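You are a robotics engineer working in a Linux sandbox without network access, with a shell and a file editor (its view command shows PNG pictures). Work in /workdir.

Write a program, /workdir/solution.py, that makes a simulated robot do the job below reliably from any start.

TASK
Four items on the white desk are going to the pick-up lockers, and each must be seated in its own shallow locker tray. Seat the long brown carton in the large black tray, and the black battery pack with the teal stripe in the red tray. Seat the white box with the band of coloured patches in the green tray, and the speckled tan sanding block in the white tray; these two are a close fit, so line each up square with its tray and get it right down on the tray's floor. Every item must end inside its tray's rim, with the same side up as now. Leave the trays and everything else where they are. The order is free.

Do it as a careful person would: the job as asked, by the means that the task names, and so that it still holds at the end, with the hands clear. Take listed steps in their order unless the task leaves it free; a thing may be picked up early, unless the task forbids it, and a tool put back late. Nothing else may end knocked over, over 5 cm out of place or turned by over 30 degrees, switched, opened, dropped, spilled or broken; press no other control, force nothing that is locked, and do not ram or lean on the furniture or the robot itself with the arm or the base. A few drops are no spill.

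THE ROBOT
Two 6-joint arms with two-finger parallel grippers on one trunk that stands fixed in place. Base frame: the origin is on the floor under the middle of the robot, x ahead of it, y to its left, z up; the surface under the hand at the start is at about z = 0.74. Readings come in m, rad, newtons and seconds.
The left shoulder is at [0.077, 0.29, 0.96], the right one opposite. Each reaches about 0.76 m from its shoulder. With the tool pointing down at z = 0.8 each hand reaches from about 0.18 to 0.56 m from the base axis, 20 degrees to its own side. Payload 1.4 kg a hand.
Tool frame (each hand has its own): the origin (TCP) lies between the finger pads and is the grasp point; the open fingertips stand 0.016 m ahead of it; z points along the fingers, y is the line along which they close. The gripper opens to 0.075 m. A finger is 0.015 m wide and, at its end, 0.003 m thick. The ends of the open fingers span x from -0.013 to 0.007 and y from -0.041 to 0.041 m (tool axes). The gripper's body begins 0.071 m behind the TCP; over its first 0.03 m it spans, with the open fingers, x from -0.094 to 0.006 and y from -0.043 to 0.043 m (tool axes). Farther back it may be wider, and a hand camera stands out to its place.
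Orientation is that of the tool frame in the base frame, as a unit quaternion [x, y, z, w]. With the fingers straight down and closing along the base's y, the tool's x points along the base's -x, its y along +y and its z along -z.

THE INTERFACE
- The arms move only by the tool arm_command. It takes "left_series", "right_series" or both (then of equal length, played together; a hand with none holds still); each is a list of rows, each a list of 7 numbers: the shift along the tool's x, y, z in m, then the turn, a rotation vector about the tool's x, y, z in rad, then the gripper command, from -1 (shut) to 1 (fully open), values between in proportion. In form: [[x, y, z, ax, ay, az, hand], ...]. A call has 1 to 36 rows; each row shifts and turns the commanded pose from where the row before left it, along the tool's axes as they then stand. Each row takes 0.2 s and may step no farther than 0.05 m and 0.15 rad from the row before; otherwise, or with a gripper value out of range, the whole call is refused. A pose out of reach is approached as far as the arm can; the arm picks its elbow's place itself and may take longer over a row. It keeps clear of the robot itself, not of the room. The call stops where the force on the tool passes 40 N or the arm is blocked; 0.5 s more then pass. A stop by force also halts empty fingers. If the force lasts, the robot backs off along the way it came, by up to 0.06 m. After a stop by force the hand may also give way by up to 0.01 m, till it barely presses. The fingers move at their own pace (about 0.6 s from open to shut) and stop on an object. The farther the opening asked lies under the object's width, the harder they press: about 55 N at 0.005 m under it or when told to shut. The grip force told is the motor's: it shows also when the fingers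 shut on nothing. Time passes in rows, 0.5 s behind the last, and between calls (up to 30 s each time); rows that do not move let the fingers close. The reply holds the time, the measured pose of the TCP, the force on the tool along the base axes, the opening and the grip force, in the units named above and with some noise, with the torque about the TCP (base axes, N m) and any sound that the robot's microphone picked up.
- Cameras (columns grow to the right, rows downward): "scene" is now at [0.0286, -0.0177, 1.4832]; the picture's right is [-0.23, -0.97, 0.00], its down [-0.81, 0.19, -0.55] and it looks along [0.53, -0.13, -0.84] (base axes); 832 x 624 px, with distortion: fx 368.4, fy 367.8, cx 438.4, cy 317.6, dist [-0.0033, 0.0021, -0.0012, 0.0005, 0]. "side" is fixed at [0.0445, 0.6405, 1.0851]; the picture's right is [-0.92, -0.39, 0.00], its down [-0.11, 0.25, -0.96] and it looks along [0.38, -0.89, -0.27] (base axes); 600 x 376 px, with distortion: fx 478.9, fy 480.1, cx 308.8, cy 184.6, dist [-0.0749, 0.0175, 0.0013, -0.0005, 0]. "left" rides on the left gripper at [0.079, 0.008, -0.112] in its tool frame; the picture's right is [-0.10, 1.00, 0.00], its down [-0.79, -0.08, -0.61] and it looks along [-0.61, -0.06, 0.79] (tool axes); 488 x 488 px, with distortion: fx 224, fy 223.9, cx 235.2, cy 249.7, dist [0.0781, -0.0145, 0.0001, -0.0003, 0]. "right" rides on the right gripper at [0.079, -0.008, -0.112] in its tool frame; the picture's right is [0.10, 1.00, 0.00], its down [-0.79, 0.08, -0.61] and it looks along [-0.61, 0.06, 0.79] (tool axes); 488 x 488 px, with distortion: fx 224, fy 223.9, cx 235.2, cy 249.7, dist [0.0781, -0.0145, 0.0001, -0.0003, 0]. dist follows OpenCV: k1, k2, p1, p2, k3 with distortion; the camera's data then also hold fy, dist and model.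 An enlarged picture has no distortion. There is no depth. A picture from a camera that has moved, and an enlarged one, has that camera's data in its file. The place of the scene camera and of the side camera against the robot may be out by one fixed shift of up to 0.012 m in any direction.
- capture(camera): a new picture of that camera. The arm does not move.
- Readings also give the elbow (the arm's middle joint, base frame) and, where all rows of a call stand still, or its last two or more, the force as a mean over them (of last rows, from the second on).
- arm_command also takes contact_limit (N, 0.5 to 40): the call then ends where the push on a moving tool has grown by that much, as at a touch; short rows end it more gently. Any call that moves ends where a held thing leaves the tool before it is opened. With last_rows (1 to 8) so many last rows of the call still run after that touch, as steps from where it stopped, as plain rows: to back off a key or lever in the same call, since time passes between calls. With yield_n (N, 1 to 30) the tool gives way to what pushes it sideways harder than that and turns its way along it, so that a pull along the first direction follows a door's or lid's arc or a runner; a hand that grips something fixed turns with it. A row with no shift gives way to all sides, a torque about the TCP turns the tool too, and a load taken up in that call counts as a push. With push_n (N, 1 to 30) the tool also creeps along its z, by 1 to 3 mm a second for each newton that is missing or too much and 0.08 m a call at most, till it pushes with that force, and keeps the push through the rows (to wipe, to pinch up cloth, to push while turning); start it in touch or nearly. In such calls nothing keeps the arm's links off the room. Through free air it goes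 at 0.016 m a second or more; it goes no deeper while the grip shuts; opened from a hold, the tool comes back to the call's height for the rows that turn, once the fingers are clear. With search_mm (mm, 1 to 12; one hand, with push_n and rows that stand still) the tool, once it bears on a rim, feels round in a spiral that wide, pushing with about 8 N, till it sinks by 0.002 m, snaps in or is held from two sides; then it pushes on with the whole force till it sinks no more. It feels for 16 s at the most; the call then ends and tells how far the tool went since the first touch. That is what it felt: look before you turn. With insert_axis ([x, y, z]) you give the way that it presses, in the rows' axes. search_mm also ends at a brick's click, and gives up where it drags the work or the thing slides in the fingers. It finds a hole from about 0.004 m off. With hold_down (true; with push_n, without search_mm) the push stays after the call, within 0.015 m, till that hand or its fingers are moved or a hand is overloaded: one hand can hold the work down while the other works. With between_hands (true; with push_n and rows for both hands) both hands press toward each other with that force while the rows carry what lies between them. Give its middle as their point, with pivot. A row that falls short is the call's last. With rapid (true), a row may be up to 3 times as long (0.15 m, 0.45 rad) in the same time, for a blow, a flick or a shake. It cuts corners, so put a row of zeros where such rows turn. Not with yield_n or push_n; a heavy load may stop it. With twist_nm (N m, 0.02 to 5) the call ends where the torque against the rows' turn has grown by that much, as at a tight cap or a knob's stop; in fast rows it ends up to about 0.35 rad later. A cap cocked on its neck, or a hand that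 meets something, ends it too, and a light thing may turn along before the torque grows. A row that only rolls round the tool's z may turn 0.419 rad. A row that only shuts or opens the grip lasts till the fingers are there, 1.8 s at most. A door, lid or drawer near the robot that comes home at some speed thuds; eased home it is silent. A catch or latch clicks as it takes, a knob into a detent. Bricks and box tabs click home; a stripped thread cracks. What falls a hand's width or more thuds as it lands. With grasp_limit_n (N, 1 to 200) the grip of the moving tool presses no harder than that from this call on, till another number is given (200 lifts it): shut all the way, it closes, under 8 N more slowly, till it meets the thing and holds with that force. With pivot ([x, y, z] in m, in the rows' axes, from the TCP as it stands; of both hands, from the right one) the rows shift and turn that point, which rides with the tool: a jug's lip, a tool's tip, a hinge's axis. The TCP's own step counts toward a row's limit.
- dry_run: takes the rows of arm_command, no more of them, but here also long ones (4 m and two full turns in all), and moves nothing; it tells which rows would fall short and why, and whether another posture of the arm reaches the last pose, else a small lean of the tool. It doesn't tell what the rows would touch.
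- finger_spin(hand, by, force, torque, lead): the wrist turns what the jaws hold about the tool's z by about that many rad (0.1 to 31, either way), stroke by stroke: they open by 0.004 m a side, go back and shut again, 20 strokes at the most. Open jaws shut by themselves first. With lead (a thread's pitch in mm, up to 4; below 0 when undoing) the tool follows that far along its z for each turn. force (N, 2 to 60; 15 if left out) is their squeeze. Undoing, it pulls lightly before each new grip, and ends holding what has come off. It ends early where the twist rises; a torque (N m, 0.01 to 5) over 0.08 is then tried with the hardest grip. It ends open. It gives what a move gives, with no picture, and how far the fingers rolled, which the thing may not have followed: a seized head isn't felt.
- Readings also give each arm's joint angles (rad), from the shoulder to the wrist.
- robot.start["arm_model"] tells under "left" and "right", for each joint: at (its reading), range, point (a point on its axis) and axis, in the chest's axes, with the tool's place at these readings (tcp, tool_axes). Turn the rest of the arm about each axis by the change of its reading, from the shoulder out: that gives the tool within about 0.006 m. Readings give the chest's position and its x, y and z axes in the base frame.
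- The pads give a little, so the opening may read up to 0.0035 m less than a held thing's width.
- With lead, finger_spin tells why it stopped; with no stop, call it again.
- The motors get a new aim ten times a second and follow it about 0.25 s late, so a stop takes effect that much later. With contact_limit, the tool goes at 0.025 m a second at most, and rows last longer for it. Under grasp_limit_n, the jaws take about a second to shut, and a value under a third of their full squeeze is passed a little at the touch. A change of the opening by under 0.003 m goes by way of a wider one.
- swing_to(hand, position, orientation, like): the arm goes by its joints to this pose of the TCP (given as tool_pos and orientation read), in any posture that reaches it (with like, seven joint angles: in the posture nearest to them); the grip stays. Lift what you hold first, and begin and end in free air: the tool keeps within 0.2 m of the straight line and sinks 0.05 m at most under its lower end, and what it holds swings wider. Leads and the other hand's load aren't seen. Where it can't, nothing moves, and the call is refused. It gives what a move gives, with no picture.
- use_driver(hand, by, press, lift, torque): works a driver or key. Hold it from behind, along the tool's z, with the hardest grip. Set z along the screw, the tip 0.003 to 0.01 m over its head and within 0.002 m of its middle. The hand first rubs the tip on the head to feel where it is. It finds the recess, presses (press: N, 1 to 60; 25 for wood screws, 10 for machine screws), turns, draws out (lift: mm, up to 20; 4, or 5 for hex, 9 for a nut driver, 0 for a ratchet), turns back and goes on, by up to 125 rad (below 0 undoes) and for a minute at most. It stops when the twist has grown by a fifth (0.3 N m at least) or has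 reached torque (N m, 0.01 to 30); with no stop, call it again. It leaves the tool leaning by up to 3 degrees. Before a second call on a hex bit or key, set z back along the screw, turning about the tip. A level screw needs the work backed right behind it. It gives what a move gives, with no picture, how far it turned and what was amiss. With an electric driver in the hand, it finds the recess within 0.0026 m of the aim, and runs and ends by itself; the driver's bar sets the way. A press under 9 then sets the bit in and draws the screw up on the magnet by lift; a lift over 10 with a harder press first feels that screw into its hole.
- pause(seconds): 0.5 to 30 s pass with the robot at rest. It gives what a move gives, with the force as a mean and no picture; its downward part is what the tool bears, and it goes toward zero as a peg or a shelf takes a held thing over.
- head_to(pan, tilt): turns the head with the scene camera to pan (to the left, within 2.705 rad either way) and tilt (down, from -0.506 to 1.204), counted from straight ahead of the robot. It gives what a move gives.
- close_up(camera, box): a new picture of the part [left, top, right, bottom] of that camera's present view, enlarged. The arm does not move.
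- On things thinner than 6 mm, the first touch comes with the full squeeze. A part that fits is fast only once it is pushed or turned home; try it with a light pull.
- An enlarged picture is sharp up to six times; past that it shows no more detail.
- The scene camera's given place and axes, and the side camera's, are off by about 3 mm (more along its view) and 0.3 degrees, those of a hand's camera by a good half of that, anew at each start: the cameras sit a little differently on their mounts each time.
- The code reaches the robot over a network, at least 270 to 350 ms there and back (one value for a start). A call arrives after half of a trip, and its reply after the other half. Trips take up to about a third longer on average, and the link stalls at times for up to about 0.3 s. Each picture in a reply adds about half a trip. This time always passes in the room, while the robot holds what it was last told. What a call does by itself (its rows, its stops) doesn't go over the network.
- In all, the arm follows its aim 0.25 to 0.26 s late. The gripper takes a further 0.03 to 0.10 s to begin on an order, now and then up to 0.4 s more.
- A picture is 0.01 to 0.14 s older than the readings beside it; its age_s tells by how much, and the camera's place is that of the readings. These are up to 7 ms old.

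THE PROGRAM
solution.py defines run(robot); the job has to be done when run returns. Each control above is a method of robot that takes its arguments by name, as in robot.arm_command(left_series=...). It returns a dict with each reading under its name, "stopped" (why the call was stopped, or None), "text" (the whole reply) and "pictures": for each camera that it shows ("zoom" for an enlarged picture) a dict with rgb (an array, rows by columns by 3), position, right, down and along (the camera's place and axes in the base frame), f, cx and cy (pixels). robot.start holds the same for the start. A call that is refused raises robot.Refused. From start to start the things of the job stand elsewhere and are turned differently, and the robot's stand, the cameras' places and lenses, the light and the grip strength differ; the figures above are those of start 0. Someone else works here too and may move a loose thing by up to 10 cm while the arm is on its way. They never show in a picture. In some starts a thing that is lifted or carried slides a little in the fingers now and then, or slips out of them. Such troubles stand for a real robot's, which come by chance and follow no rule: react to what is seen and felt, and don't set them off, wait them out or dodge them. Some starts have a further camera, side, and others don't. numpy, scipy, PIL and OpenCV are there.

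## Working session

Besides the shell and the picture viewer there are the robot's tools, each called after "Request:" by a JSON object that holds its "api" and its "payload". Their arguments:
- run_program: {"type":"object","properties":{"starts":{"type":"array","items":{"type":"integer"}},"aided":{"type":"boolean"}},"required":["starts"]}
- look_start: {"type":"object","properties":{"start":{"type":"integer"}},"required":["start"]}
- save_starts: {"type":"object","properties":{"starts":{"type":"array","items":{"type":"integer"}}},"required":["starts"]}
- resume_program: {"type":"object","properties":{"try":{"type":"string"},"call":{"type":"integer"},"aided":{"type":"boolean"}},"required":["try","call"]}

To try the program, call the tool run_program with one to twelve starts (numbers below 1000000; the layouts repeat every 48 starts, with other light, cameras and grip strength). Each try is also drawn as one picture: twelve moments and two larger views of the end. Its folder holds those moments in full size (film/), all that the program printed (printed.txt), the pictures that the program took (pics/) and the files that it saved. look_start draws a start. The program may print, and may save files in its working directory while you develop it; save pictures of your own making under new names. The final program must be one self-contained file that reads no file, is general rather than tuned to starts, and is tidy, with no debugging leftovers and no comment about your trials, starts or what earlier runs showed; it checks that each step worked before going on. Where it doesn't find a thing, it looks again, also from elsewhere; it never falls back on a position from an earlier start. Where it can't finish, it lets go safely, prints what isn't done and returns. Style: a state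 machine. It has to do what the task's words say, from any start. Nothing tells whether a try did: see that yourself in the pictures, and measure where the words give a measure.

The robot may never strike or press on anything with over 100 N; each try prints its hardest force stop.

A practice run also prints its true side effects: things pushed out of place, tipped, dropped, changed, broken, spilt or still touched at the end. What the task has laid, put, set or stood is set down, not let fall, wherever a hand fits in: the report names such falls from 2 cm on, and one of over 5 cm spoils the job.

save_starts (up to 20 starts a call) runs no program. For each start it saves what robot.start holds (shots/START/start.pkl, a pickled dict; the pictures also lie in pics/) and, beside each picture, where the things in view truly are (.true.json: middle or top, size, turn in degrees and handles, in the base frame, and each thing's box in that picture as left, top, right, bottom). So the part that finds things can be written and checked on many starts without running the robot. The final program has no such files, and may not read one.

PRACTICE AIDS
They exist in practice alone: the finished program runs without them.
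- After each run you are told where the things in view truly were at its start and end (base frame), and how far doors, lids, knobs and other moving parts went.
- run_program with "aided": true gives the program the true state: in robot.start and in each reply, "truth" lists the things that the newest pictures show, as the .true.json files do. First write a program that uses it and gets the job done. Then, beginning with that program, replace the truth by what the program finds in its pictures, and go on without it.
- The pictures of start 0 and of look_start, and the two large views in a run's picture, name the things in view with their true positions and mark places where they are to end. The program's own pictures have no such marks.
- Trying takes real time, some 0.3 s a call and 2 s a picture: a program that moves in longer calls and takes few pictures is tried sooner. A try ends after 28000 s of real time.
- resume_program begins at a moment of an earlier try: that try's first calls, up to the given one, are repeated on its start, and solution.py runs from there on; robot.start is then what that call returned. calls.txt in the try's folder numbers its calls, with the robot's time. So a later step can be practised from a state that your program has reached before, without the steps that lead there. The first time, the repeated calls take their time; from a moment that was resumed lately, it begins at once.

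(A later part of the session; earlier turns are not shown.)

View /workdir/v/m0.png

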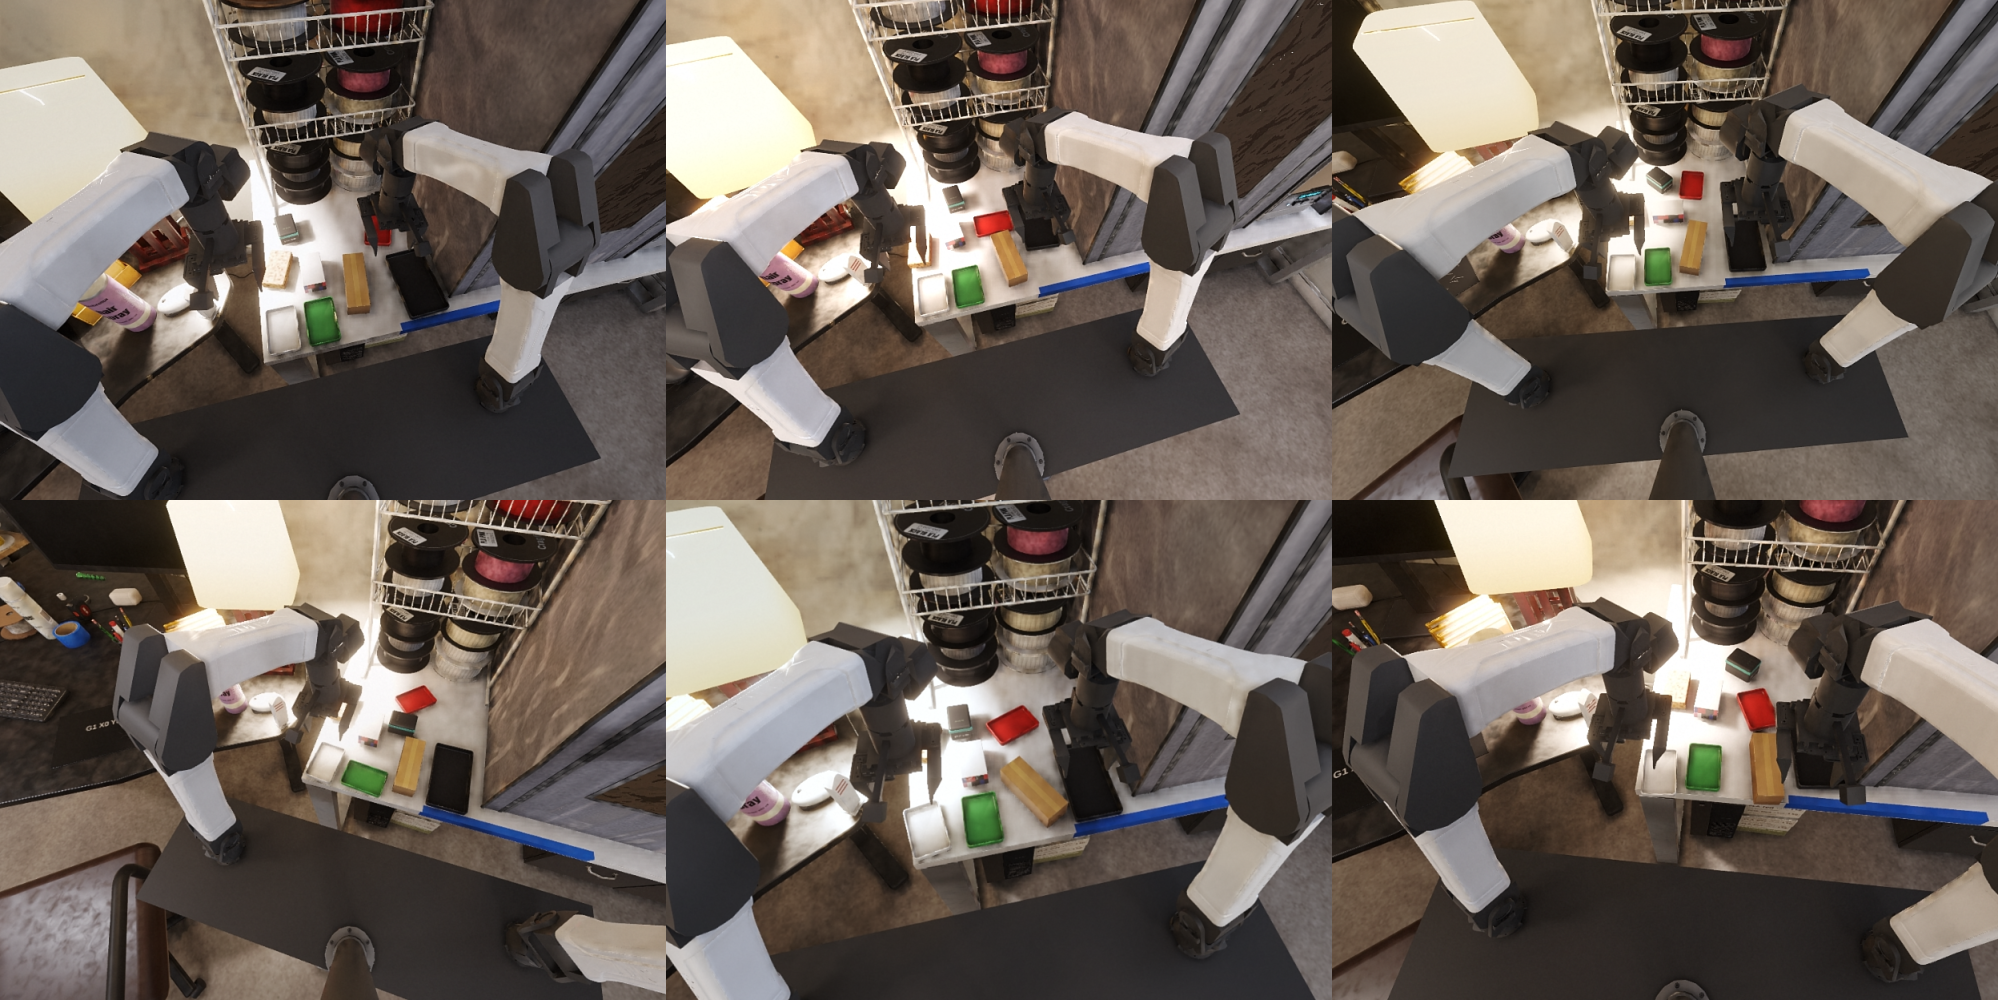

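View /workdir/v/m1.png

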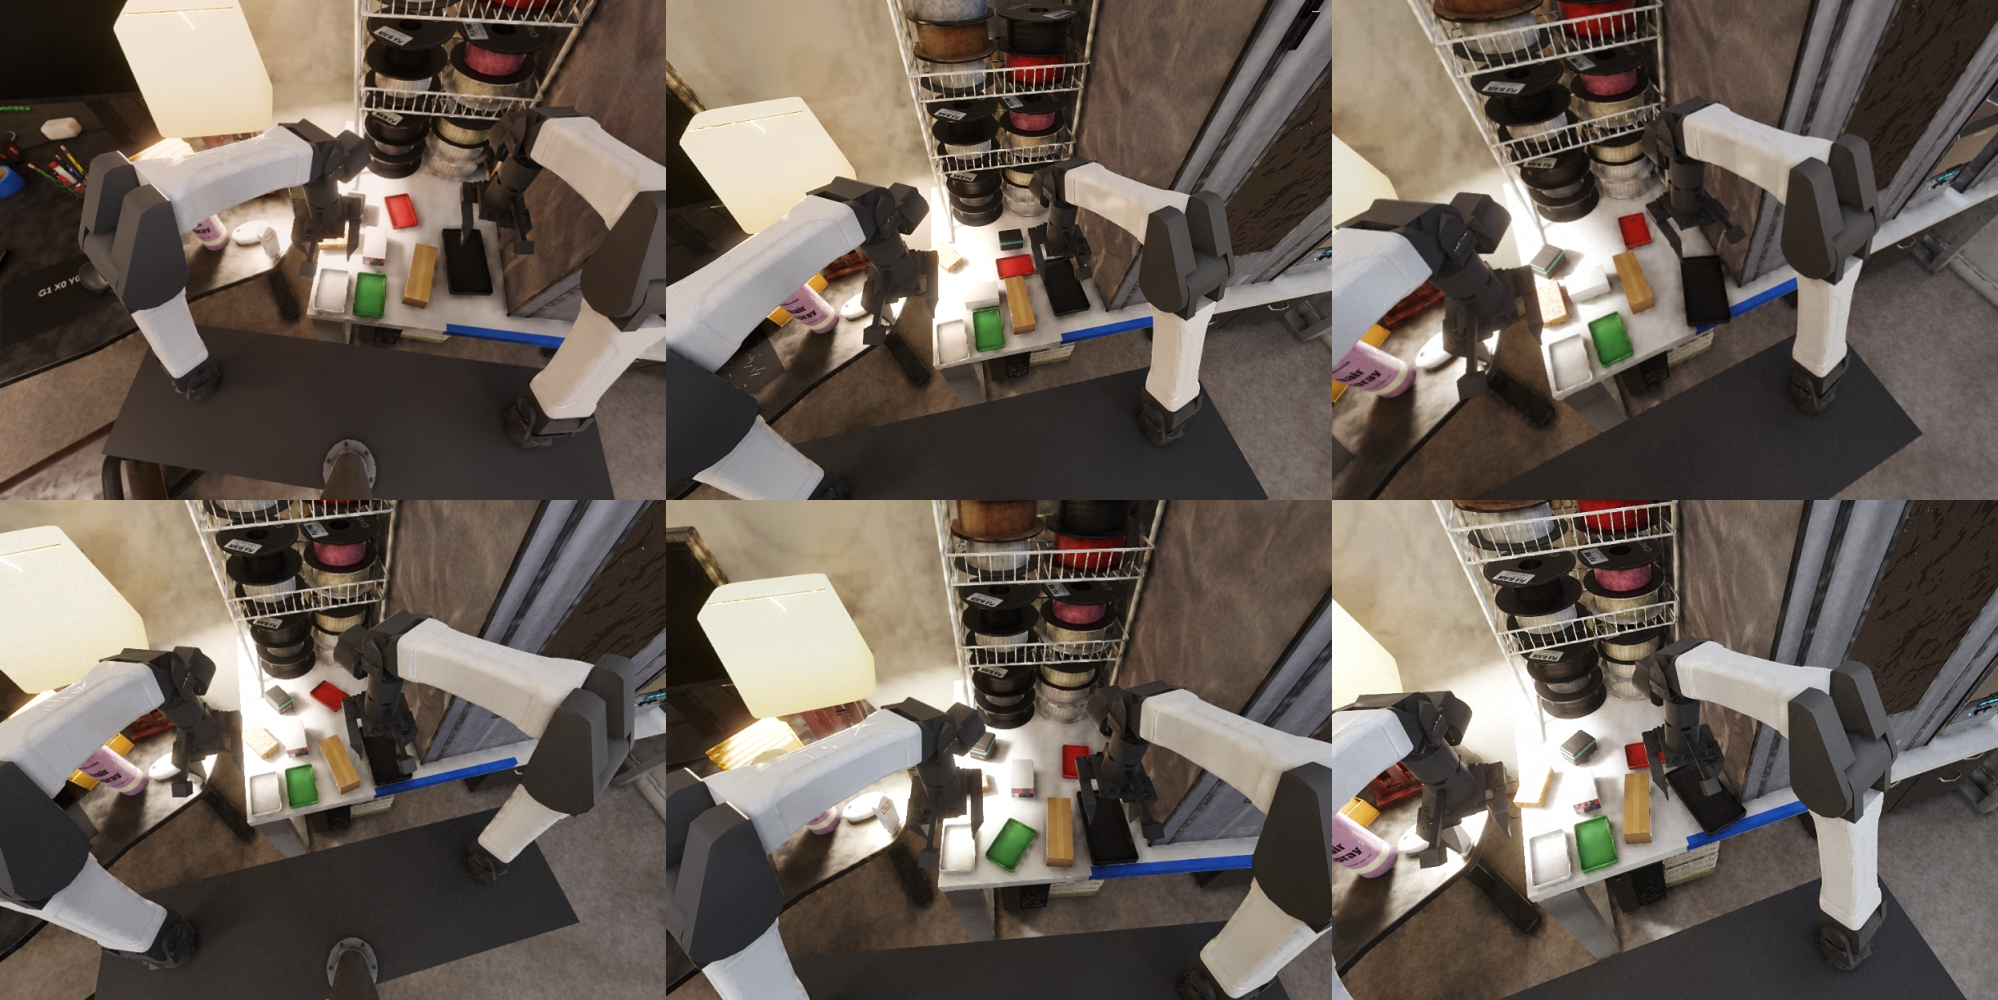

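```bash
cd /workdir; cat > kin.py <<'E'
import numpy as np, pickle
from scipy.spatial.transform import Rotation as Rot
def rot(v):
    v=np.asarray(v,float); a=np.linalg.norm(v)
    if a<1e-12: return np.eye(3)
    k=v/a; K=np.array([[0,-k[2],k[1]],[k[2],0,-k[0]],[-k[1],k[0],0]])
    return np.eye(3)+np.sin(a)*K+(1-np.cos(a))*K@K
class Arm:
    def __init__(s,start,side):
        m=start['arm_model'][side]; idx=[0,1,3,4,5,6]
        s.at=np.array(m['at'])[idx]; s.rng=np.array(m['range'])[idx]
        s.pt=np.array(m['point'])[idx]+start['chest position']; s.ax=np.array(m['axis'])[idx]
        s.ax/=np.linalg.norm(s.ax,axis=1)[:,None]
        s.tcp=np.array(m['tcp'])+start['chest position']; s.R0=np.array(m['tool_axes']).T
    def fk(s,q,full=False):
        R=np.eye(3); t=np.zeros(3); P=[];A=[]
        for i in range(6):
            P.append(R@s.pt[i]+t); A.append(R@s.ax[i])
            Ri=rot(s.ax[i]*(q[i]-s.at[i]))
            t=R@(s.pt[i]-Ri@s.pt[i])+t; R=R@Ri
        if full: return R@s.tcp+t,R@s.R0,np.array(P),np.array(A)
        return R@s.tcp+t,R@s.R0
if __name__=='__main__':
    np.set_printoptions(precision=4,suppress=True)
    for k in (0,1,3):
        d=pickle.load(open(f'shots/{k}/start.pkl','rb'))
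        for side in('left','right'):
            a=Arm(d,side)
            p,R,P,A=a.fk(np.array([0,0,np.pi/2,0,np.pi/2,0]),True)
            print(k,side,p,R.ravel());print(np.hstack([P,A]))
E
python3 kin.py
cat > solution.py <<'E'
import numpy as np, pickle, time
from scipy.spatial.transform import Rotation as Rot
def show(r,tag):
    print('==',tag,{k:(list(v) if k=='pictures' else v) for k,v in r.items() if k not in('text','truth','arm_model')})
def run(robot):
    print([a for a in dir(robot) if not a.startswith('_')])
    s=robot.start
    r=robot.arm_command(right_series=[[0,0,0,0,0,0,1]]*2); show(r,'still'); print(r['text'])
    r=robot.arm_command(right_series=[[0,0,0,0,0,0,1]]*2); show(r,'still')
    r=robot.arm_command(right_series=[[0.03,-0.025,-0.01,0,0,0,1]]*4,left_series=[[0.03,0.035,-0.005,0,0,0,1]]*4); show(r,'away')
    r=robot.head_to(pan=-0.12,tilt=1.0); show(r,'head')
    p=r['pictures'].get('scene') or robot.capture(camera='scene')['pictures']['scene']
    def px(X):
        d=np.array(X)-p['position']; z=d@p['along']
        return p['cx']+p['f']*(d@p['right'])/z,p['cy']+p['f']*(d@p['down'])/z
    u,v=px([0.48,-0.08,0.74])
    r=robot.close_up(camera='scene',box=[int(u-140),int(v-105),int(u+140),int(v+105)]); show(r,'zoom'); print(r['text']); print({k:(v if k!='rgb' else v.shape) for k,v in r['pictures']['zoom'].items()})
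    u,v=px([0.42,0.07,0.74])
    r=robot.close_up(camera='scene',box=[int(u-70),int(v-70),int(u+70),int(v+70)]); print({k:(v if k!='rgb' else v.shape) for k,v in r['pictures']['zoom'].items()})
    r=robot.arm_command(left_series=[[-0.04,-0.04,0.03,0,0,0,1]]*4); show(r,'back')
    r=robot.capture(camera='left'); show(r,'cap')
    r=robot.close_up(camera='left',box=[100,50,400,350]); print({k:(v if k!='rgb' else v.shape) for k,v in r['pictures']['zoom'].items()})
    r=robot.dry_run(left_series=[[-0.3,0,0.05,0,0,0,1]]); print(r)
    r=robot.pause(seconds=0.5); show(r,'pause')
    print(r.get('truth'))
E
```

```text
0 left [0.5655 0.3001 1.2402] [-0.0001 -0.0001  1.      0.0001  1.      0.0001 -1.      0.     -0.0001]
[[ 0.0602  0.3     0.9192  0.      0.     -1.    ]
 [ 0.0802  0.3     0.9601 -0.0001  1.      0.    ]
 [ 0.0802  0.3     1.2241 -0.0001  1.     -0.    ]
 [ 0.3251  0.3     1.2841 -0.0001  1.      0.    ]
 [ 0.3991  0.3001  1.3237  0.0001 -0.0001  1.    ]
 [ 0.4345  0.3     1.2841 -1.     -0.0001  0.0001]]
0 right [ 0.5654 -0.3     1.2401] [-0.0001  0.0001  1.     -0.      1.     -0.0001 -1.     -0.0001 -0.0001]
[[ 0.0602 -0.3     0.9192  0.      0.      1.    ]
 [ 0.0802 -0.3     0.9601 -0.      1.      0.    ]
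 [ 0.0802 -0.3     1.2242 -0.      1.      0.    ]
 [ 0.3251 -0.3     1.2841 -0.      1.      0.    ]
 [ 0.3991 -0.3     1.3236 -0.     -0.     -1.    ]
 [ 0.4344 -0.3     1.2841  1.     -0.0001 -0.0001]]
1 left [0.5654 0.2998 1.2401] [-0.0001 -0.      1.      0.0001  1.      0.     -1.      0.0001 -0.0001]
[[ 0.0601  0.2999  0.9191  0.      0.     -1.    ]
 [ 0.0801  0.2998  0.96    0.      1.      0.    ]
 [ 0.0802  0.2999  1.224   0.      1.      0.    ]
 [ 0.3251  0.2999  1.284   0.      1.     -0.    ]
 [ 0.3991  0.2999  1.3236  0.     -0.      1.    ]
 [ 0.4344  0.2999  1.284  -1.     -0.      0.0001]]
1 right [ 0.5654 -0.3001  1.24  ] [ 0.     -0.      1.      0.      1.      0.0001 -1.      0.0001  0.    ]
[[ 0.0601 -0.3001  0.9191  0.      0.      1.    ]
 [ 0.0801 -0.3     0.96   -0.0001  1.      0.    ]
 [ 0.0801 -0.3     1.224  -0.0001  1.     -0.    ]
 [ 0.3251 -0.3     1.284  -0.0001  1.      0.    ]
 [ 0.3991 -0.3001  1.3235 -0.     -0.     -1.    ]
 [ 0.4344 -0.3001  1.284   1.      0.0001  0.    ]]
3 left [0.5653 0.3003 1.2399] [-0.      0.      1.     -0.0001  1.     -0.0001 -1.     -0.0001 -0.    ]
[[ 0.06    0.3002  0.9191  0.      0.     -1.    ]
 [ 0.08    0.3002  0.96   -0.      1.      0.    ]
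 [ 0.08    0.3002  1.2241 -0.      1.      0.    ]
 [ 0.325   0.3002  1.284  -0.      1.      0.    ]
 [ 0.399   0.3002  1.3235  0.      0.0001  1.    ]
 [ 0.4343  0.3002  1.284  -1.      0.0001  0.    ]]
3 right [ 0.5653 -0.2998  1.24  ] [-0.0001 -0.      1.      0.      1.      0.     -1.     -0.     -0.0001]
[[ 0.06   -0.2998  0.9191  0.      0.      1.    ]
 [ 0.08   -0.2998  0.96   -0.0001  1.      0.    ]
 [ 0.0799 -0.2998  1.224  -0.0001  1.     -0.    ]
 [ 0.325  -0.2997  1.284  -0.0001  1.     -0.    ]
 [ 0.399  -0.2998  1.3236 -0.0001  0.0001 -1.    ]
 [ 0.4343 -0.2998  1.284   1.      0.     -0.0001]]
```

Request:
{"api": "run_program", "payload": {"starts": [0], "aided": true}}

```text
start 0: the program crashed; ended at 8 s after 8 calls; force stops 0; side effects: none; picture: runs/002_start0/film.png
truly, at the start (base frame, m): small carton middle [0.398, -0.114, 0.766], turned 172.0 degrees; scrap tray top [0.372, -0.279, 0.744], turned -177.0 degrees; box of colour swatches middle [0.46, -0.005, 0.762], turned 0.0 degrees; pass tray top [0.32, -0.005, 0.744], turned 0.0 degrees; sanding block middle [0.497, 0.089, 0.755], turned -19.0 degrees; bearing tray top [0.32, 0.095, 0.744], turned 0.0 degrees; battery pack middle [0.627, 0.047, 0.765], turned -83.0 degrees; reject tray top [0.575, -0.229, 0.744], turned 163.0 degrees; scrap tray middle [0.372, -0.279, 0.75], turned -177.0 degrees; bearing tray middle [0.32, 0.095, 0.748], turned 0.0 degrees; printed feather ornament middle [0.417, 0.277, 0.804], turned -30.0 degrees; pass tray middle [0.32, -0.005, 0.748], turned 0.0 degrees; reject tray middle [0.575, -0.229, 0.748], turned 163.0 degrees; hair spray can cap middle [0.435, 0.45, 0.963], turned -82.0 degrees; computer mouse middle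 [0.465, 0.35, 0.763], turned -65.0 degrees; hair spray can middle [0.435, 0.45, 0.855], turned -82.0 degrees
truly, at the end (base frame, m): small carton middle [0.398, -0.114, 0.766], turned 172.0 degrees; scrap tray top [0.372, -0.279, 0.744], turned -177.0 degrees; box of colour swatches middle [0.46, -0.005, 0.762], turned 0.0 degrees; pass tray top [0.32, -0.005, 0.744], turned 0.0 degrees; sanding block middle [0.497, 0.089, 0.755], turned -19.0 degrees; bearing tray top [0.32, 0.095, 0.744], turned 0.0 degrees; battery pack middle [0.627, 0.047, 0.765], turned -83.0 degrees; reject tray top [0.575, -0.229, 0.744], turned 163.0 degrees; scrap tray middle [0.372, -0.279, 0.75], turned -177.0 degrees; hair spray can cap middle [0.435, 0.45, 0.963], turned -82.0 degrees; printed feather ornament middle [0.417, 0.277, 0.804], turned -30.0 degrees; bearing tray middle [0.32, 0.095, 0.748], turned 0.0 degrees; hair spray can middle [0.435, 0.45, 0.855], turned -82.0 degrees; left tent flap middle [0.311, -0.627, 1.138], turned to 0.0 degrees (shut 0.0, open 88.0); pass tray middle [0.32, -0.005, 0.748], turned 0.0 degrees; computer mouse middle [0.465, 0.35, 0.763], turned -65.0 degrees
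truly, parts that move: left tent flap turns from 0 (shut) to 88 (open) degrees: 0 at the start, 0 to 0 on the way, 0 at the end
.567, 0.044], 'right_elbow': [0.0449, -0.3011, 1.2221], "left joints allow a turn about the tool's z of": [1.047, -0.349], "right joints allow a turn about the tool's z of": [2.094, -2.269], 'chest position': [0.0002, 0.0, 0.9601], 'chest axes': [[1.0, 0.0, 0.0], [0.0, 1.0, 0.0], [0.0, 0.0, 1.0]], 'head pan, tilt': [-0.232, 0.993], 'pictures': []}
== head {'stopped': None, 't': 5.5, 'left_tool_pos': [0.1921, 0.2589, 1.0196], 'left_orientation': [0.001, 1.0, -0.003, 0.003], 'left_wrist_force': [2.3, -0.4, 1.0], 'left_ft_torque': [0.05, 0.0, 0.03], 'left_grip_width': 0.075, 'left_grip_force': 0.1, 'left_joint angles': [0.225, -0.339, 0.0, 1.946, 1.529, 1.567, 0.223], 'left_elbow': [-0.0059, 0.315, 1.209], 'right_tool_pos': [0.2537, -0.29, 0.9868], 'right_orientation': [0.002, 1.0, 0.001, 0.001], 'right_wrist_force': [2.1, -0.1, 0.8], 'right_ft_torque': [-0.02, -0.04, -0.01], 'right_grip_width': 0.075, 'right_grip_force': 0.0, 'right_joint angles': [0.04, -0.131, 0.0, 1.92, 1.351, 1.569, 0.044], 'right_elbow': [0.0449, -0.3011, 1.2221], 'chest position': [0.0002, 0.0, 0.9601], 'chest axes': [[1.0, 0.0, 0.0], [0.0, 1.0, 0.0], [0.0, 0.0, 1.0]], 'head pan, tilt': [-0.122, 1.0], 'pictures': []}
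== zoom {'stopped': None, '2.97 times; it has an f, cx and cy of its own': '', 'pictures': ['zoom']}
2.97 times; it has an f, cx and cy of its own
{'position': array([ 0.0295, -0.0093,  1.4826]), 'right': array([-0.1216, -0.9926,  0.    ]), 'down': array([-0.8353,  0.1024, -0.5402]), 'along': array([ 0.5362, -0.0657, -0.8415]), 'f': 1093.2, 'cx': 399.5, 'cy': 291.0, 'age_s': 0.047, 'rgb': (627, 832, 3)}
{'position': array([ 0.0295, -0.0093,  1.4826]), 'right': array([-0.1216, -0.9926,  0.    ]), 'down': array([-0.8353,  0.1024, -0.5402]), 'along': array([ 0.5362, -0.0657, -0.8415]), 'f': 1644.2, 'cx': 668.2, 'cy': 150.2, 'age_s': 0.031, 'rgb': (627, 832, 3)}
Traceback (most recent call last):
  File "solution.py", line 20, in run
    r=robot.arm_command(left_series=[[-0.04,-0.04,0.03,0,0,0,1]]*4); show(r,'back')
Refused: row 1 steps farther than a row can; nothing moved
```

```bash
cd /workdir; ls runs/002_start0 runs/002_start0/*/; cat runs/002_start0/calls.txt; head -c 5000 runs/002_start0/printed.txt
```

```text
runs/002_start0:
calls.txt
film
film.png
pics
printed.txt
solution.py

runs/002_start0/film/:
00_0s.png
01_0s.png
02_6s.png
03_6s.png
04_6s.png
05_6s.png
06_6s.png
07_6s.png
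08_6s.png
09_6s.png
10_8s.png
11_8s.png

runs/002_start0/pics/:
000_left.json
000_left.png
000_right.json
000_right.png
000_scene.json
000_scene.png
000_side.json
000_side.png
006_scene.json
006_scene.png
007_zoom.json
007_zoom.png
008_zoom.json
008_zoom.png
1 1.1 s arm_command
2 2.4 s arm_command
3 4.1 s arm_command
4 5.5 s head_to
5 5.9 s capture
6 6.4 s close_up
7 7.0 s close_up
['Refused', 'start']
== still {'stopped': None, 't': 1.1, 'left_tool_pos': [0.3115, 0.1184, 1.0019], 'left_orientation': [0.001, 1.0, -0.007, 0.004], 'left_wrist_force': [-0.2, -0.3, -0.3], 'left_mean force': [-0.27, -0.1, 0.02], 'left_ft_torque': [0.02, 0.0, -0.02], 'left_grip_width': 0.075, 'left_grip_force': 0.0, 'left_joint angles': [0.546, 0.281, 0.0, 1.414, 1.433, 1.562, 0.545], 'left_elbow': [0.1401, 0.2509, 1.214], 'right_tool_pos': [0.3712, -0.1899, 0.948], 'right_orientation': [0.0, 1.0, 0.003, -0.001], 'right_wrist_force': [0.7, -0.1, -0.2], 'right_mean force': [-0.28, 0.14, 0.02], 'right_ft_torque': [0.0, 0.0, 0.0], 'right_grip_width': 0.075, 'right_grip_force': 0.0, 'right_joint angles': [0.297, 0.389, 0.0, 1.485, 1.267, 1.564, 0.297], 'right_elbow': [0.1749, -0.265, 1.2042], "right joints allow a turn about the tool's z of": [1.745, -2.443], 'chest position': [0.0002, 0.0, 0.9601], 'chest axes': [[1.0, 0.0, 0.0], [0.0, 1.0, 0.0], [0.0, 0.0, 1.0]], 'head pan, tilt': [-0.232, 0.993], 'pictures': []}
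t: 1.1
left_tool_pos: [0.3115, 0.1184, 1.0019]
left_orientation: [0.001, 1.0, -0.007, 0.004]
left_wrist_force: [-0.2, -0.3, -0.3]
left_mean force: [-0.27, -0.1, 0.02]
left_ft_torque: [0.02, 0.0, -0.02]
left_grip_width: 0.075
left_grip_force: 0.0
left_joint angles: [0.546, 0.281, 0.0, 1.414, 1.433, 1.562, 0.545]
left_elbow: [0.1401, 0.2509, 1.214]
right_tool_pos: [0.3712, -0.1899, 0.948]
right_orientation: [0.0, 1.0, 0.003, -0.001]
right_wrist_force: [0.7, -0.1, -0.2]
right_mean force: [-0.28, 0.14, 0.02]
right_ft_torque: [0.0, 0.0, 0.0]
right_grip_width: 0.075
right_grip_force: 0.0
right_joint angles: [0.297, 0.389, 0.0, 1.485, 1.267, 1.564, 0.297]
right_elbow: [0.1749, -0.265, 1.2042]
right joints allow a turn about the tool's z of: [1.745, -2.443]
chest position: [0.0002, 0.0, 0.9601]
chest axes: [[1.0, 0.0, 0.0], [0.0, 1.0, 0.0], [0.0, 0.0, 1.0]]
head pan, tilt: [-0.232, 0.993]
== still {'stopped': None, 't': 2.4, 'left_tool_pos': [0.3115, 0.1184, 1.0019], 'left_orientation': [0.001, 1.0, -0.007, 0.004], 'left_wrist_force': [-0.3, 0.5, 0.1], 'left_mean force': [-0.16, 0.09, 0.05], 'left_ft_torque': [0.02, -0.04, -0.03], 'left_grip_width': 0.075, 'left_grip_force': 0.0, 'left_joint angles': [0.546, 0.281, 0.0, 1.414, 1.433, 1.562, 0.545], 'left_elbow': [0.1401, 0.2509, 1.214], 'right_tool_pos': [0.3712, -0.1899, 0.948], 'right_orientation': [0.0, 1.0, 0.003, -0.001], 'right_wrist_force': [-0.3, 0.7, -0.6], 'right_mean force': [0.03, -0.05, 0.21], 'right_ft_torque': [0.0, -0.01, 0.03], 'right_grip_width': 0.075, 'right_grip_force': 0.1, 'right_joint angles': [0.297, 0.389, 0.0, 1.485, 1.267, 1.564, 0.297], 'right_elbow': [0.1749, -0.265, 1.2042], "right joints allow a turn about the tool's z of": [1.745, -2.443], 'chest position': [0.0002, 0.0, 0.9601], 'chest axes': [[1.0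, 0.0, 0.0], [0.0, 1.0, 0.0], [0.0, 0.0, 1.0]], 'head pan, tilt': [-0.232, 0.993], 'pictures': []}
== away {'stopped': None, 't': 4.1, 'left_tool_pos': [0.193, 0.2587, 1.02], 'left_orientation': [0.001, 1.0, -0.004, 0.004], 'left_wrist_force': [3.0, -2.0, 3.6], 'left_ft_torque': [0.1, -0.02, 0.04], 'left_grip_width': 0.075, 'left_grip_force': 0.1, 'left_joint angles': [0.225, -0.337, 0.0, 1.943, 1.527, 1.566, 0.223], 'left_elbow': [-0.0059, 0.315, 1.209], 'right_tool_pos': [0.2539, -0.2896, 0.9868], 'right_orientation': [0.001, 1.0, 0.002, 0.001], 'right_wrist_force': [4.0, 0.1, 1.8], 'right_ft_torque': [-0.05, -0.01, -0.02], 'right_grip_width': 0.075, 'right_grip_force': 0.0, 'right_joint angles': [0.042, -0.131, 0.0, 1.92, 1.351, 1.567, 0.044], 'right_elbow': [0.0449, -0.3011, 1.2221], "left joints allow a turn about the tool's z of": [1.047, -0.349], "right joints allow a turn about the tool's z of": [2.094, -2.269], 'chest position': [0.0002, 0.0, 0.9601], 'chest axes': [[1.0, 0.0, 0.0], [0.0, 1.0, 0.0], [0.0, 0.0, 1.0]], 'head pan, tilt': [-0.232, 0.993], 'pictures': []}
== head {'stopped': None, 't': 5.5, 'left_tool_pos': [0.1921, 0.2589, 1.0196], 'left_orientation': [0.001, 1.0, -0.003, 0.003], 'left_wrist_force': [2.3, -0.4, 1.0], 'left_ft_torque': [0.05, 0.0, 0.03], 'left_grip_width': 0.075, 'left_grip_force': 0.1, 'left_joint angles': [0.225, -0.339, 0.0, 1.946, 1.529, 1.567, 0.223], 'left_elbow': [-0.0059, 0.315, 1.209], 'right_tool_pos': [0.2537, -0.29, 0.9868], 'right_orientation': [0.002, 1.0, 0.001, 0.001], 'right_wrist_force': [2.1, -0.1, 0.8], 'right_ft_torque': [-0.02, -0.04, -0.01], 'right_grip_width': 0.075, 'right_grip_force': 0.0, 'right_joint angles': [0.04, -0.131, 0.0, 1.92, 1.351, 1.569, 0.044], 'right_elbow': [0.0449, -0.3011, 1.2221], 'chest position':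 [0.0002, 0.0, 0.9601], 'chest axes': [[1.0, 0.0, 0.0], [0.0, 1.0, 0.0], [0.0, 0.0, 1.0]], 'head pan, tilt': [-0.122, 1.0], 'pictures': []}
== zoom {'stopped': None, '2.97 times; it has an f, cx and cy of its own': '', 'pictures': ['zoom']}
2.97 times; it has an f, cx and cy of its own
{'position': array([ 0.0295, -0.0093,  1.4826]), 'right': array([-0.1216
```

View /workdir/runs/002_start0/pics/007_zoom.png

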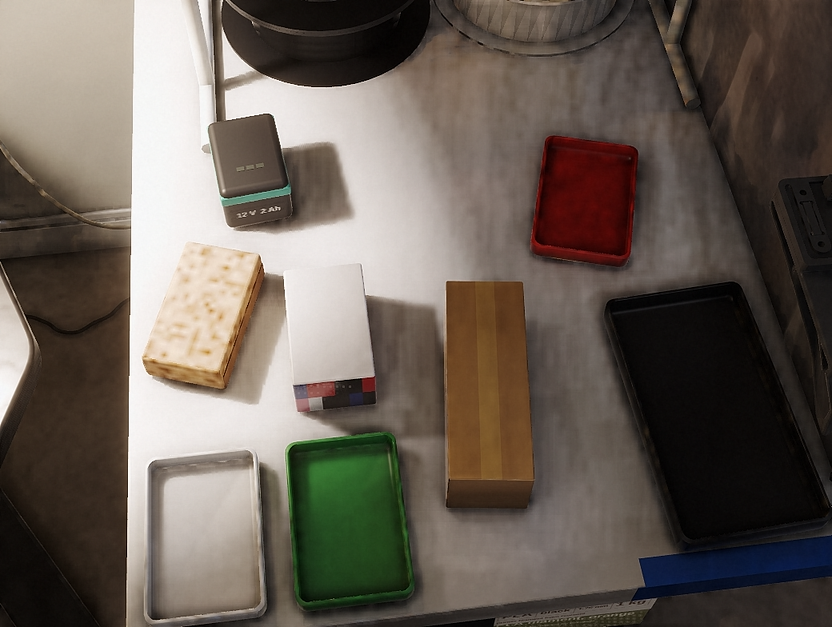

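View /workdir/runs/002_start0/pics/008_zoom.png

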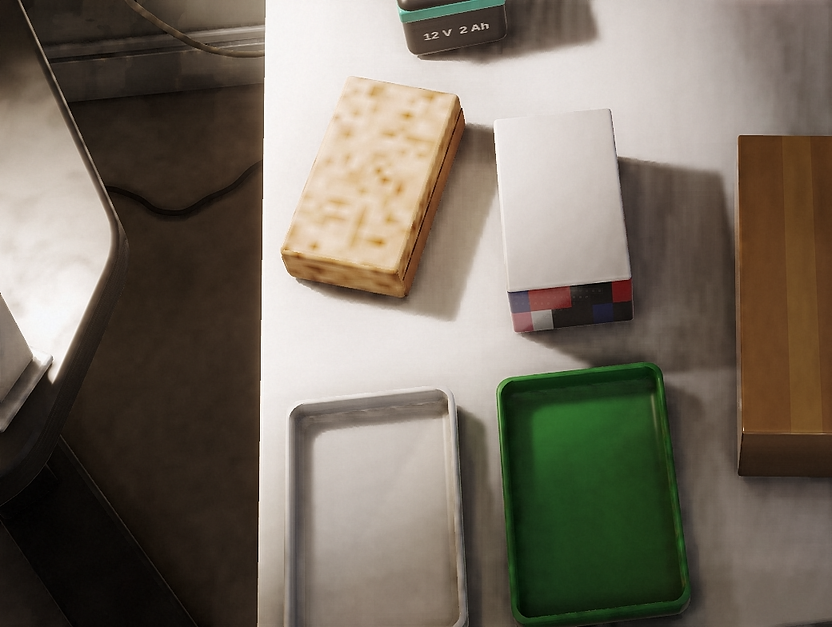

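```bash
cd /workdir; cat > explib.py <<'E'
import numpy as np, pickle, time
from scipy.spatial.transform import Rotation as Rot
np.set_printoptions(precision=4,suppress=True,linewidth=200)
def rot(v): return Rot.from_rotvec(v).as_matrix()
def logr(R): return Rot.from_matrix(R).as_rotvec()
DOWN=np.diag([-1.,1,-1])
def toolR(yaw,tilt=0,roll=0):
    return rot([0,0,np.radians(yaw)])@rot([np.radians(roll),0,0])@rot([0,-np.radians(tilt),0])@DOWN
class X:
    def __init__(s,robot):
        s.r=robot; s.last=robot.start; s.log=[]; s.grip={'left':1,'right':1}
    def pose(s,h): return np.array(s.last[h+'_tool_pos']),Rot.from_quat(s.last[h+'_orientation']).as_matrix()
    def go(s,h,p,R,step=0.03,**kw):
        p0,R0=s.pose(h); p=np.array(p,float); w=logr(R0.T@R)
        n=int(max(1,np.ceil(np.linalg.norm(p-p0)/step),np.ceil(np.linalg.norm(w)/0.12)))
        rows=[list((R0@rot(w*i/n)).T@(p-p0)/n)+list(w/n)+[s.grip[h]] for i in range(n)]
        s.last=s.r.arm_command(**{h+'_series':[[float(v) for v in r] for r in rows]},**kw)
        p1,R1=s.pose(h)
        print('go',h,p,'err mm',(p1-p)*1000,'deg',np.degrees(logr(R1@R.T)),s.last['stopped'],s.last[h+'_wrist_force'],s.last[h+'_joint angles'])
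    def keep(s,r,tag):
        for c,p in r['pictures'].items():
            s.log.append(dict(tag=tag,cam=c,pic=p,truth=r.get('truth'),read={k:v for k,v in s.last.items() if k not in('pictures','text','truth')}))
        return r['pictures']
    def cap(s,c,tag=''): return s.keep(s.r.capture(camera=c),tag)[c]
    def zoom(s,c,box,tag=''): return s.keep(s.r.close_up(camera=c,box=[int(v) for v in box]),tag or c)['zoom']
    def zoom_at(s,c,p,X,half,tag=''):
        d=np.array(X)-p['position']; z=d@p['along']
        u,v=p['cx']+p['f']*(d@p['right'])/z,p['cy']+p['f']*(d@p['down'])/z; k=half*p['f']/z
        H,W=p['rgb'].shape[:2]
        return s.zoom(c,[max(0,u-k*1.33),max(0,v-k),min(W,u+k*1.33),min(H,v+k)],tag)
    def save(s): pickle.dump(s.log,open('log.pkl','wb'))
E
cat explib.py - > solution.py <<'E'
def run(robot):
    x=X(robot); side=robot.start['pictures']['side']
    x.go('left',[0.17,0.36,1.05],toolR(20))
    x.go('right',[0.35,-0.12,0.90],toolR(23))
    x.go('right',[0.35,-0.12,0.90],toolR(23))
    x.go('right',[0.35,-0.12,0.90],toolR(23))
    x.zoom_at('side',side,[0.35,-0.12,0.98],0.12); x.cap('right')
    x.go('right',[0.35,-0.12,0.90],toolR(113))
    x.zoom_at('side',side,[0.35,-0.12,0.98],0.12); x.cap('right')
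    x.go('right',[0.35,-0.12,0.90],toolR(-67))
    x.zoom_at('side',side,[0.35,-0.12,0.98],0.12); x.cap('right')
    x.go('right',[0.62,-0.08,0.87],toolR(23,45))
    x.go('right',[0.62,-0.08,0.87],toolR(23,45))
    for i in range(2):
        x.last=robot.arm_command(right_series=[[0,0,0,0,0,0,1]]*2); print(x.pose('right')[0])
    x.zoom_at('side',side,[0.55,-0.1,0.92],0.12); x.cap('right')
    for d in (0.001,0.001,0.001,0.002,0.002,-0.002,-0.002,-0.002,-0.002):
        p0,R0=x.pose('right'); x.last=robot.arm_command(right_series=[[0,d,0,0,0,0,1]]); print(d,R0.T@(x.pose('right')[0]-p0))
    for d in (0.001,0.001,0.001,0.002,0.002,-0.002,-0.002,-0.002,-0.002):
        p0,R0=x.pose('right'); x.last=robot.arm_command(right_series=[[d,0,0,0,0,0,1]]); print(d,R0.T@(x.pose('right')[0]-p0))
    print(robot.dry_run(right_series=[[0,0,0.2,0,0,0,1]]))
    x.save()
E
```

```text
(no output)
```

Request:
{"api": "run_program", "payload": {"starts": [0], "aided": true}}

```text
start 0: the program ran to its end; ended at 48 s after 37 calls; force stops 0; side effects: none; picture: runs/003_start0/film.png
truly, at the start (base frame, m): small carton middle [0.398, -0.114, 0.766], turned 172.0 degrees; scrap tray top [0.372, -0.279, 0.744], turned -177.0 degrees; box of colour swatches middle [0.46, -0.005, 0.762], turned 0.0 degrees; pass tray top [0.32, -0.005, 0.744], turned 0.0 degrees; sanding block middle [0.497, 0.089, 0.755], turned -19.0 degrees; bearing tray top [0.32, 0.095, 0.744], turned 0.0 degrees; battery pack middle [0.627, 0.047, 0.765], turned -83.0 degrees; reject tray top [0.575, -0.229, 0.744], turned 163.0 degrees; scrap tray middle [0.372, -0.279, 0.75], turned -177.0 degrees; bearing tray middle [0.32, 0.095, 0.748], turned 0.0 degrees; printed feather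 ornament middle [0.417, 0.277, 0.804], turned -30.0 degrees; pass tray middle [0.32, -0.005, 0.748], turned 0.0 degrees; reject tray middle [0.575, -0.229, 0.748], turned 163.0 degrees; hair spray can cap middle [0.435, 0.45, 0.963], turned -82.0 degrees; computer mouse middle [0.465, 0.35, 0.763], turned -65.0 degrees; hair spray can middle [0.435, 0.45, 0.855], turned -82.0 degrees
truly, at the end (base frame, m): small carton middle [0.398, -0.114, 0.766], turned 172.0 degrees; scrap tray top [0.372, -0.279, 0.744], turned -177.0 degrees; box of colour swatches middle [0.46, -0.005, 0.762], turned 0.0 degrees; pass tray top [0.32, -0.005, 0.744], turned 0.0 degrees; sanding block middle [0.497, 0.089, 0.755], turned -19.0 degrees; bearing tray top [0.32, 0.095, 0.744], turned 0.0 degrees; battery pack middle [0.627, 0.047, 0.765], turned -83.0 degrees; reject tray top [0.575, -0.229, 0.744], turned 163.0 degrees; reject tray middle [0.575, -0.229, 0.748], turned 163.0 degrees; filament spool middle [0.835, -0.033, 0.905], turned 59.0 degrees; filament spool middle [0.836, -0.033, 0.839], turned -132.0 degrees; filament spool middle [0.835, -0.033, 0.773], turned 18.0 degrees; filament spool middle [0.822, -0.03, 1.043], turned 53.0 degrees; filament spool middle [0.851, -0.235, 0.905], turned 11.0 degrees; filament spool middle [0.852, -0.236, 0.839], turned -74.0 degrees; hair spray can cap middle [0.435, 0.45, 0.963], turned -82.0 degrees
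.0034 -0.0005 -0.001 ]
-0.002 [-0.0038 -0.0001 -0.0013]
{'stopped': None, 'text': 'right hand would fall short: row 1 (row 1: the arm is stretched; short by 0.101 m and 0.0 rad; no clear posture reaches the last pose from here)', 'right hand would fall short': 'row 1 (row 1: the arm is stretched; short by 0.101 m and 0.0 rad; no clear posture reaches the last pose from here)', 'truth': [{'name': 'small carton', 'centre': [0.398, -0.114, 0.766], 'size': [0.16, 0.058, 0.052], 'yaw': 172.0, 'tilt': 0, 'foot_top_z': [0.74, 0.792]}, {'name': 'scrap tray', 'top': [0.372, -0.279, 0.744], 'size': [0.194, 0.104], 'yaw': -177.0}, {'name': 'box of colour swatches', 'centre': [0.46, -0.005, 0.762], 'size': [0.1, 0.06, 0.045], 'yaw': 0.0, 'tilt': 0, 'foot_top_z': [0.74, 0.785]}, {'name': 'pass tray', 'top': [0.32, -0.005, 0.744], 'size': [0.114, 0.074], 'yaw': 0.0}, {'name': 'sanding block', 'centre': [0.497, 0.089, 0.755], 'size': [0.11, 0.062, 0.03], 'yaw': -19.0, 'tilt': 0, 'foot_top_z': [0.74, 0.77]}, {'name': 'bearing tray', 'top': [0.32, 0.095, 0.744], 'size': [0.114, 0.074], 'yaw': 0.0}, {'name': 'battery pack', 'centre': [0.627, 0.047, 0.765], 'size': [0.056, 0.08, 0.05], 'yaw': -83.0, 'tilt': 0, 'foot_top_z': [0.74, 0.79]}, {'name': 'reject tray', 'top': [0.575, -0.229, 0.744], 'size': [0.114, 0.074], 'yaw': 163.0}, {'name': 'reject tray', 'centre': [0.575, -0.229, 0.748], 'size': [0.12, 0.08, 0.016], 'yaw': 163.0, 'tilt': 0, 'foot_top_z': [0.74, 0.756]}, {'name': 'filament spool', 'centre': [0.835, -0.033, 0.905], 'size': [0.2, 0.2, 0.066], 'yaw': 59.0, 'tilt': 0, 'foot_top_z': [0.872, 0.938]}, {'name': 'filament spool', 'centre': [0.836, -0.033, 0.839], 'size': [0.2, 0.2, 0.066], 'yaw': -132.0, 'tilt': 0, 'foot_top_z': [0.806, 0.872]}, {'name': 'filament spool', 'centre':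 [0.835, -0.033, 0.773], 'size': [0.2, 0.2, 0.066], 'yaw': 18.0, 'tilt': 0, 'foot_top_z': [0.74, 0.806]}, {'name': 'filament spool', 'centre': [0.822, -0.03, 1.043], 'size': [0.2, 0.2, 0.066], 'yaw': 53.0, 'tilt': 0, 'foot_top_z': [1.01, 1.076]}, {'name': 'filament spool', 'centre': [0.851, -0.235, 0.905], 'size': [0.2, 0.2, 0.066], 'yaw': 11.0, 'tilt': 0, 'foot_top_z': [0.872, 0.938]}, {'name': 'filament spool', 'centre': [0.852, -0.236, 0.839], 'size': [0.2, 0.2, 0.066], 'yaw': -74.0, 'tilt': 0, 'foot_top_z': [0.806, 0.872]}, {'name': 'hair spray can cap', 'centre': [0.435, 0.45, 0.963], 'size': [0.073, 0.071, 0.055], 'yaw': -82.0, 'tilt': 0, 'foot_top_z': [0.935, 0.99]}], 'pictures': {}}
```

```bash
cd /workdir; ls runs/003_start0 runs/003_start0/pics | tr '\n' ' '; head -n 28 runs/003_start0/printed.txt | cut -c1-220; python3 -c "
import cv2,numpy as np,glob
z=sorted(glob.glob('runs/003_start0/pics/*_zoom.png'))
ims=[cv2.imread(f) for f in z]; print([i.shape for i in ims])
g=lambda i:(255*(i/255.)**0.6).astype('uint8')
cv2.imwrite('v/a.png',g(np.vstack([np.hstack(ims[:2]),np.hstack(ims[2:])])))
z=sorted(glob.glob('runs/003_start0/pics/*_right.png'))[1:]
ims=[cv2.imread(f) for f in z]
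cv2.imwrite('v/b.png',np.vstack([np.hstack(ims[:2]),np.hstack(ims[2:])]))
"
```

```text
runs/003_start0: calls.txt film film.png log.pkl pics printed.txt solution.py  runs/003_start0/pics: 000_left.json 000_left.png 000_right.json 000_right.png 000_scene.json 000_scene.png 000_side.json 000_side.png 006_zoom.json 006_zoom.png 007_right.json 007_right.png 009_zoom.json 009_zoom.png 011_right.json 011_right.png 014_zoom.json 014_zoom.png 015_right.json 015_right.png 021_zoom.json 021_zoom.png 022_right.json 022_right.png go left [0.17 0.36 1.05] err mm [ 58.7 -97.1 -21.4] deg [-0.186  -0.2656 -7.952 ] None [2.7, -1.0, 1.1] [0.129, -0.208, 0.0, 1.817, 1.529, 1.569, 0.339]
go right [ 0.35 -0.12  0.9 ] err mm [-0.7  0.6  2.3] deg [ 0.2475 -0.0666 -0.2677] None [5.8, 2.7, 1.9] [0.538, 0.463, 0.0, 1.562, 1.115, 1.567, 0.141]
go right [ 0.35 -0.12  0.9 ] err mm [-0.1 -0.1  0.4] deg [ 0.2246  0.0457 -0.1554] None [-3.6, -1.7, 0.7] [0.536, 0.464, 0.0, 1.567, 1.108, 1.567, 0.136]
go right [ 0.35 -0.12  0.9 ] err mm [-0.1  0.2 -0.1] deg [ 0.2246  0.0457 -0.043 ] None [0.5, -0.9, 0.7] [0.538, 0.466, 0.0, 1.567, 1.108, 1.567, 0.134]
go right [ 0.35 -0.12  0.9 ] err mm [ 1.  -0.9 -5.2] deg [-0.9866  0.3782 -0.1576] None [0.1, -0.3, -1.0] [0.681, 0.361, 0.0, 1.74, 1.056, 1.58, -1.288]
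go right [ 0.35 -0.12  0.9 ] err mm [0.  0.5 0.8] deg [ 0.0956 -0.0633  1.082 ] None [3.6, 1.6, 0.5] [0.428, 0.293, 0.0, 1.806, 1.042, 1.571, 1.58]
go right [ 0.62 -0.08  0.87] err mm [-2.4 -1.6  6.6] deg [-0.1068  0.0083 -0.4439] None [-11.2, -3.5, -0.7] [0.37, 0.833, 0.0, 1.218, 0.305, 1.555, -0.017]
go right [ 0.62 -0.08  0.87] err mm [ 0.8 -0.1 -0.5] deg [ 0.2652  0.0839 -0.1682] None [-2.9, -1.1, 0.8] [0.368, 0.855, 0.0, 1.206, 0.293, 1.546, -0.019]
[ 0.6208 -0.0802  0.8696]
[ 0.6209 -0.0802  0.8696]
0.001 [-0.0002  0.0003  0.0001]
0.001 [-0.0003  0.0008  0.    ]
0.001 [0.0001 0.0004 0.0001]
0.002 [-0.0003  0.0014  0.0002]
0.002 [-0.0007  0.0009 -0.0004]
-0.002 [-0.0002 -0.0007  0.0003]
-0.002 [ 0.0002 -0.0012  0.0001]
-0.002 [ 0.0001 -0.0014  0.0002]
-0.002 [ 0.0001 -0.0017  0.0001]
0.001 [-0.0002  0.0001 -0.    ]
0.001 [ 0.0018 -0.0006  0.0008]
0.001 [0.0001 0.001  0.0001]
0.002 [ 0.0059 -0.0007  0.0019]
0.002 [ 0.0027 -0.0002  0.0009]
-0.002 [-0.0001  0.     -0.0001]
-0.002 [-0.0026  0.0001 -0.0006]
-0.002 [-0.0034 -0.0005 -0.001 ]
-0.002 [-0.0038 -0.0001 -0.0013]
[(377, 600, 3), (377, 600, 3), (377, 600, 3), (377, 600, 3)]
```

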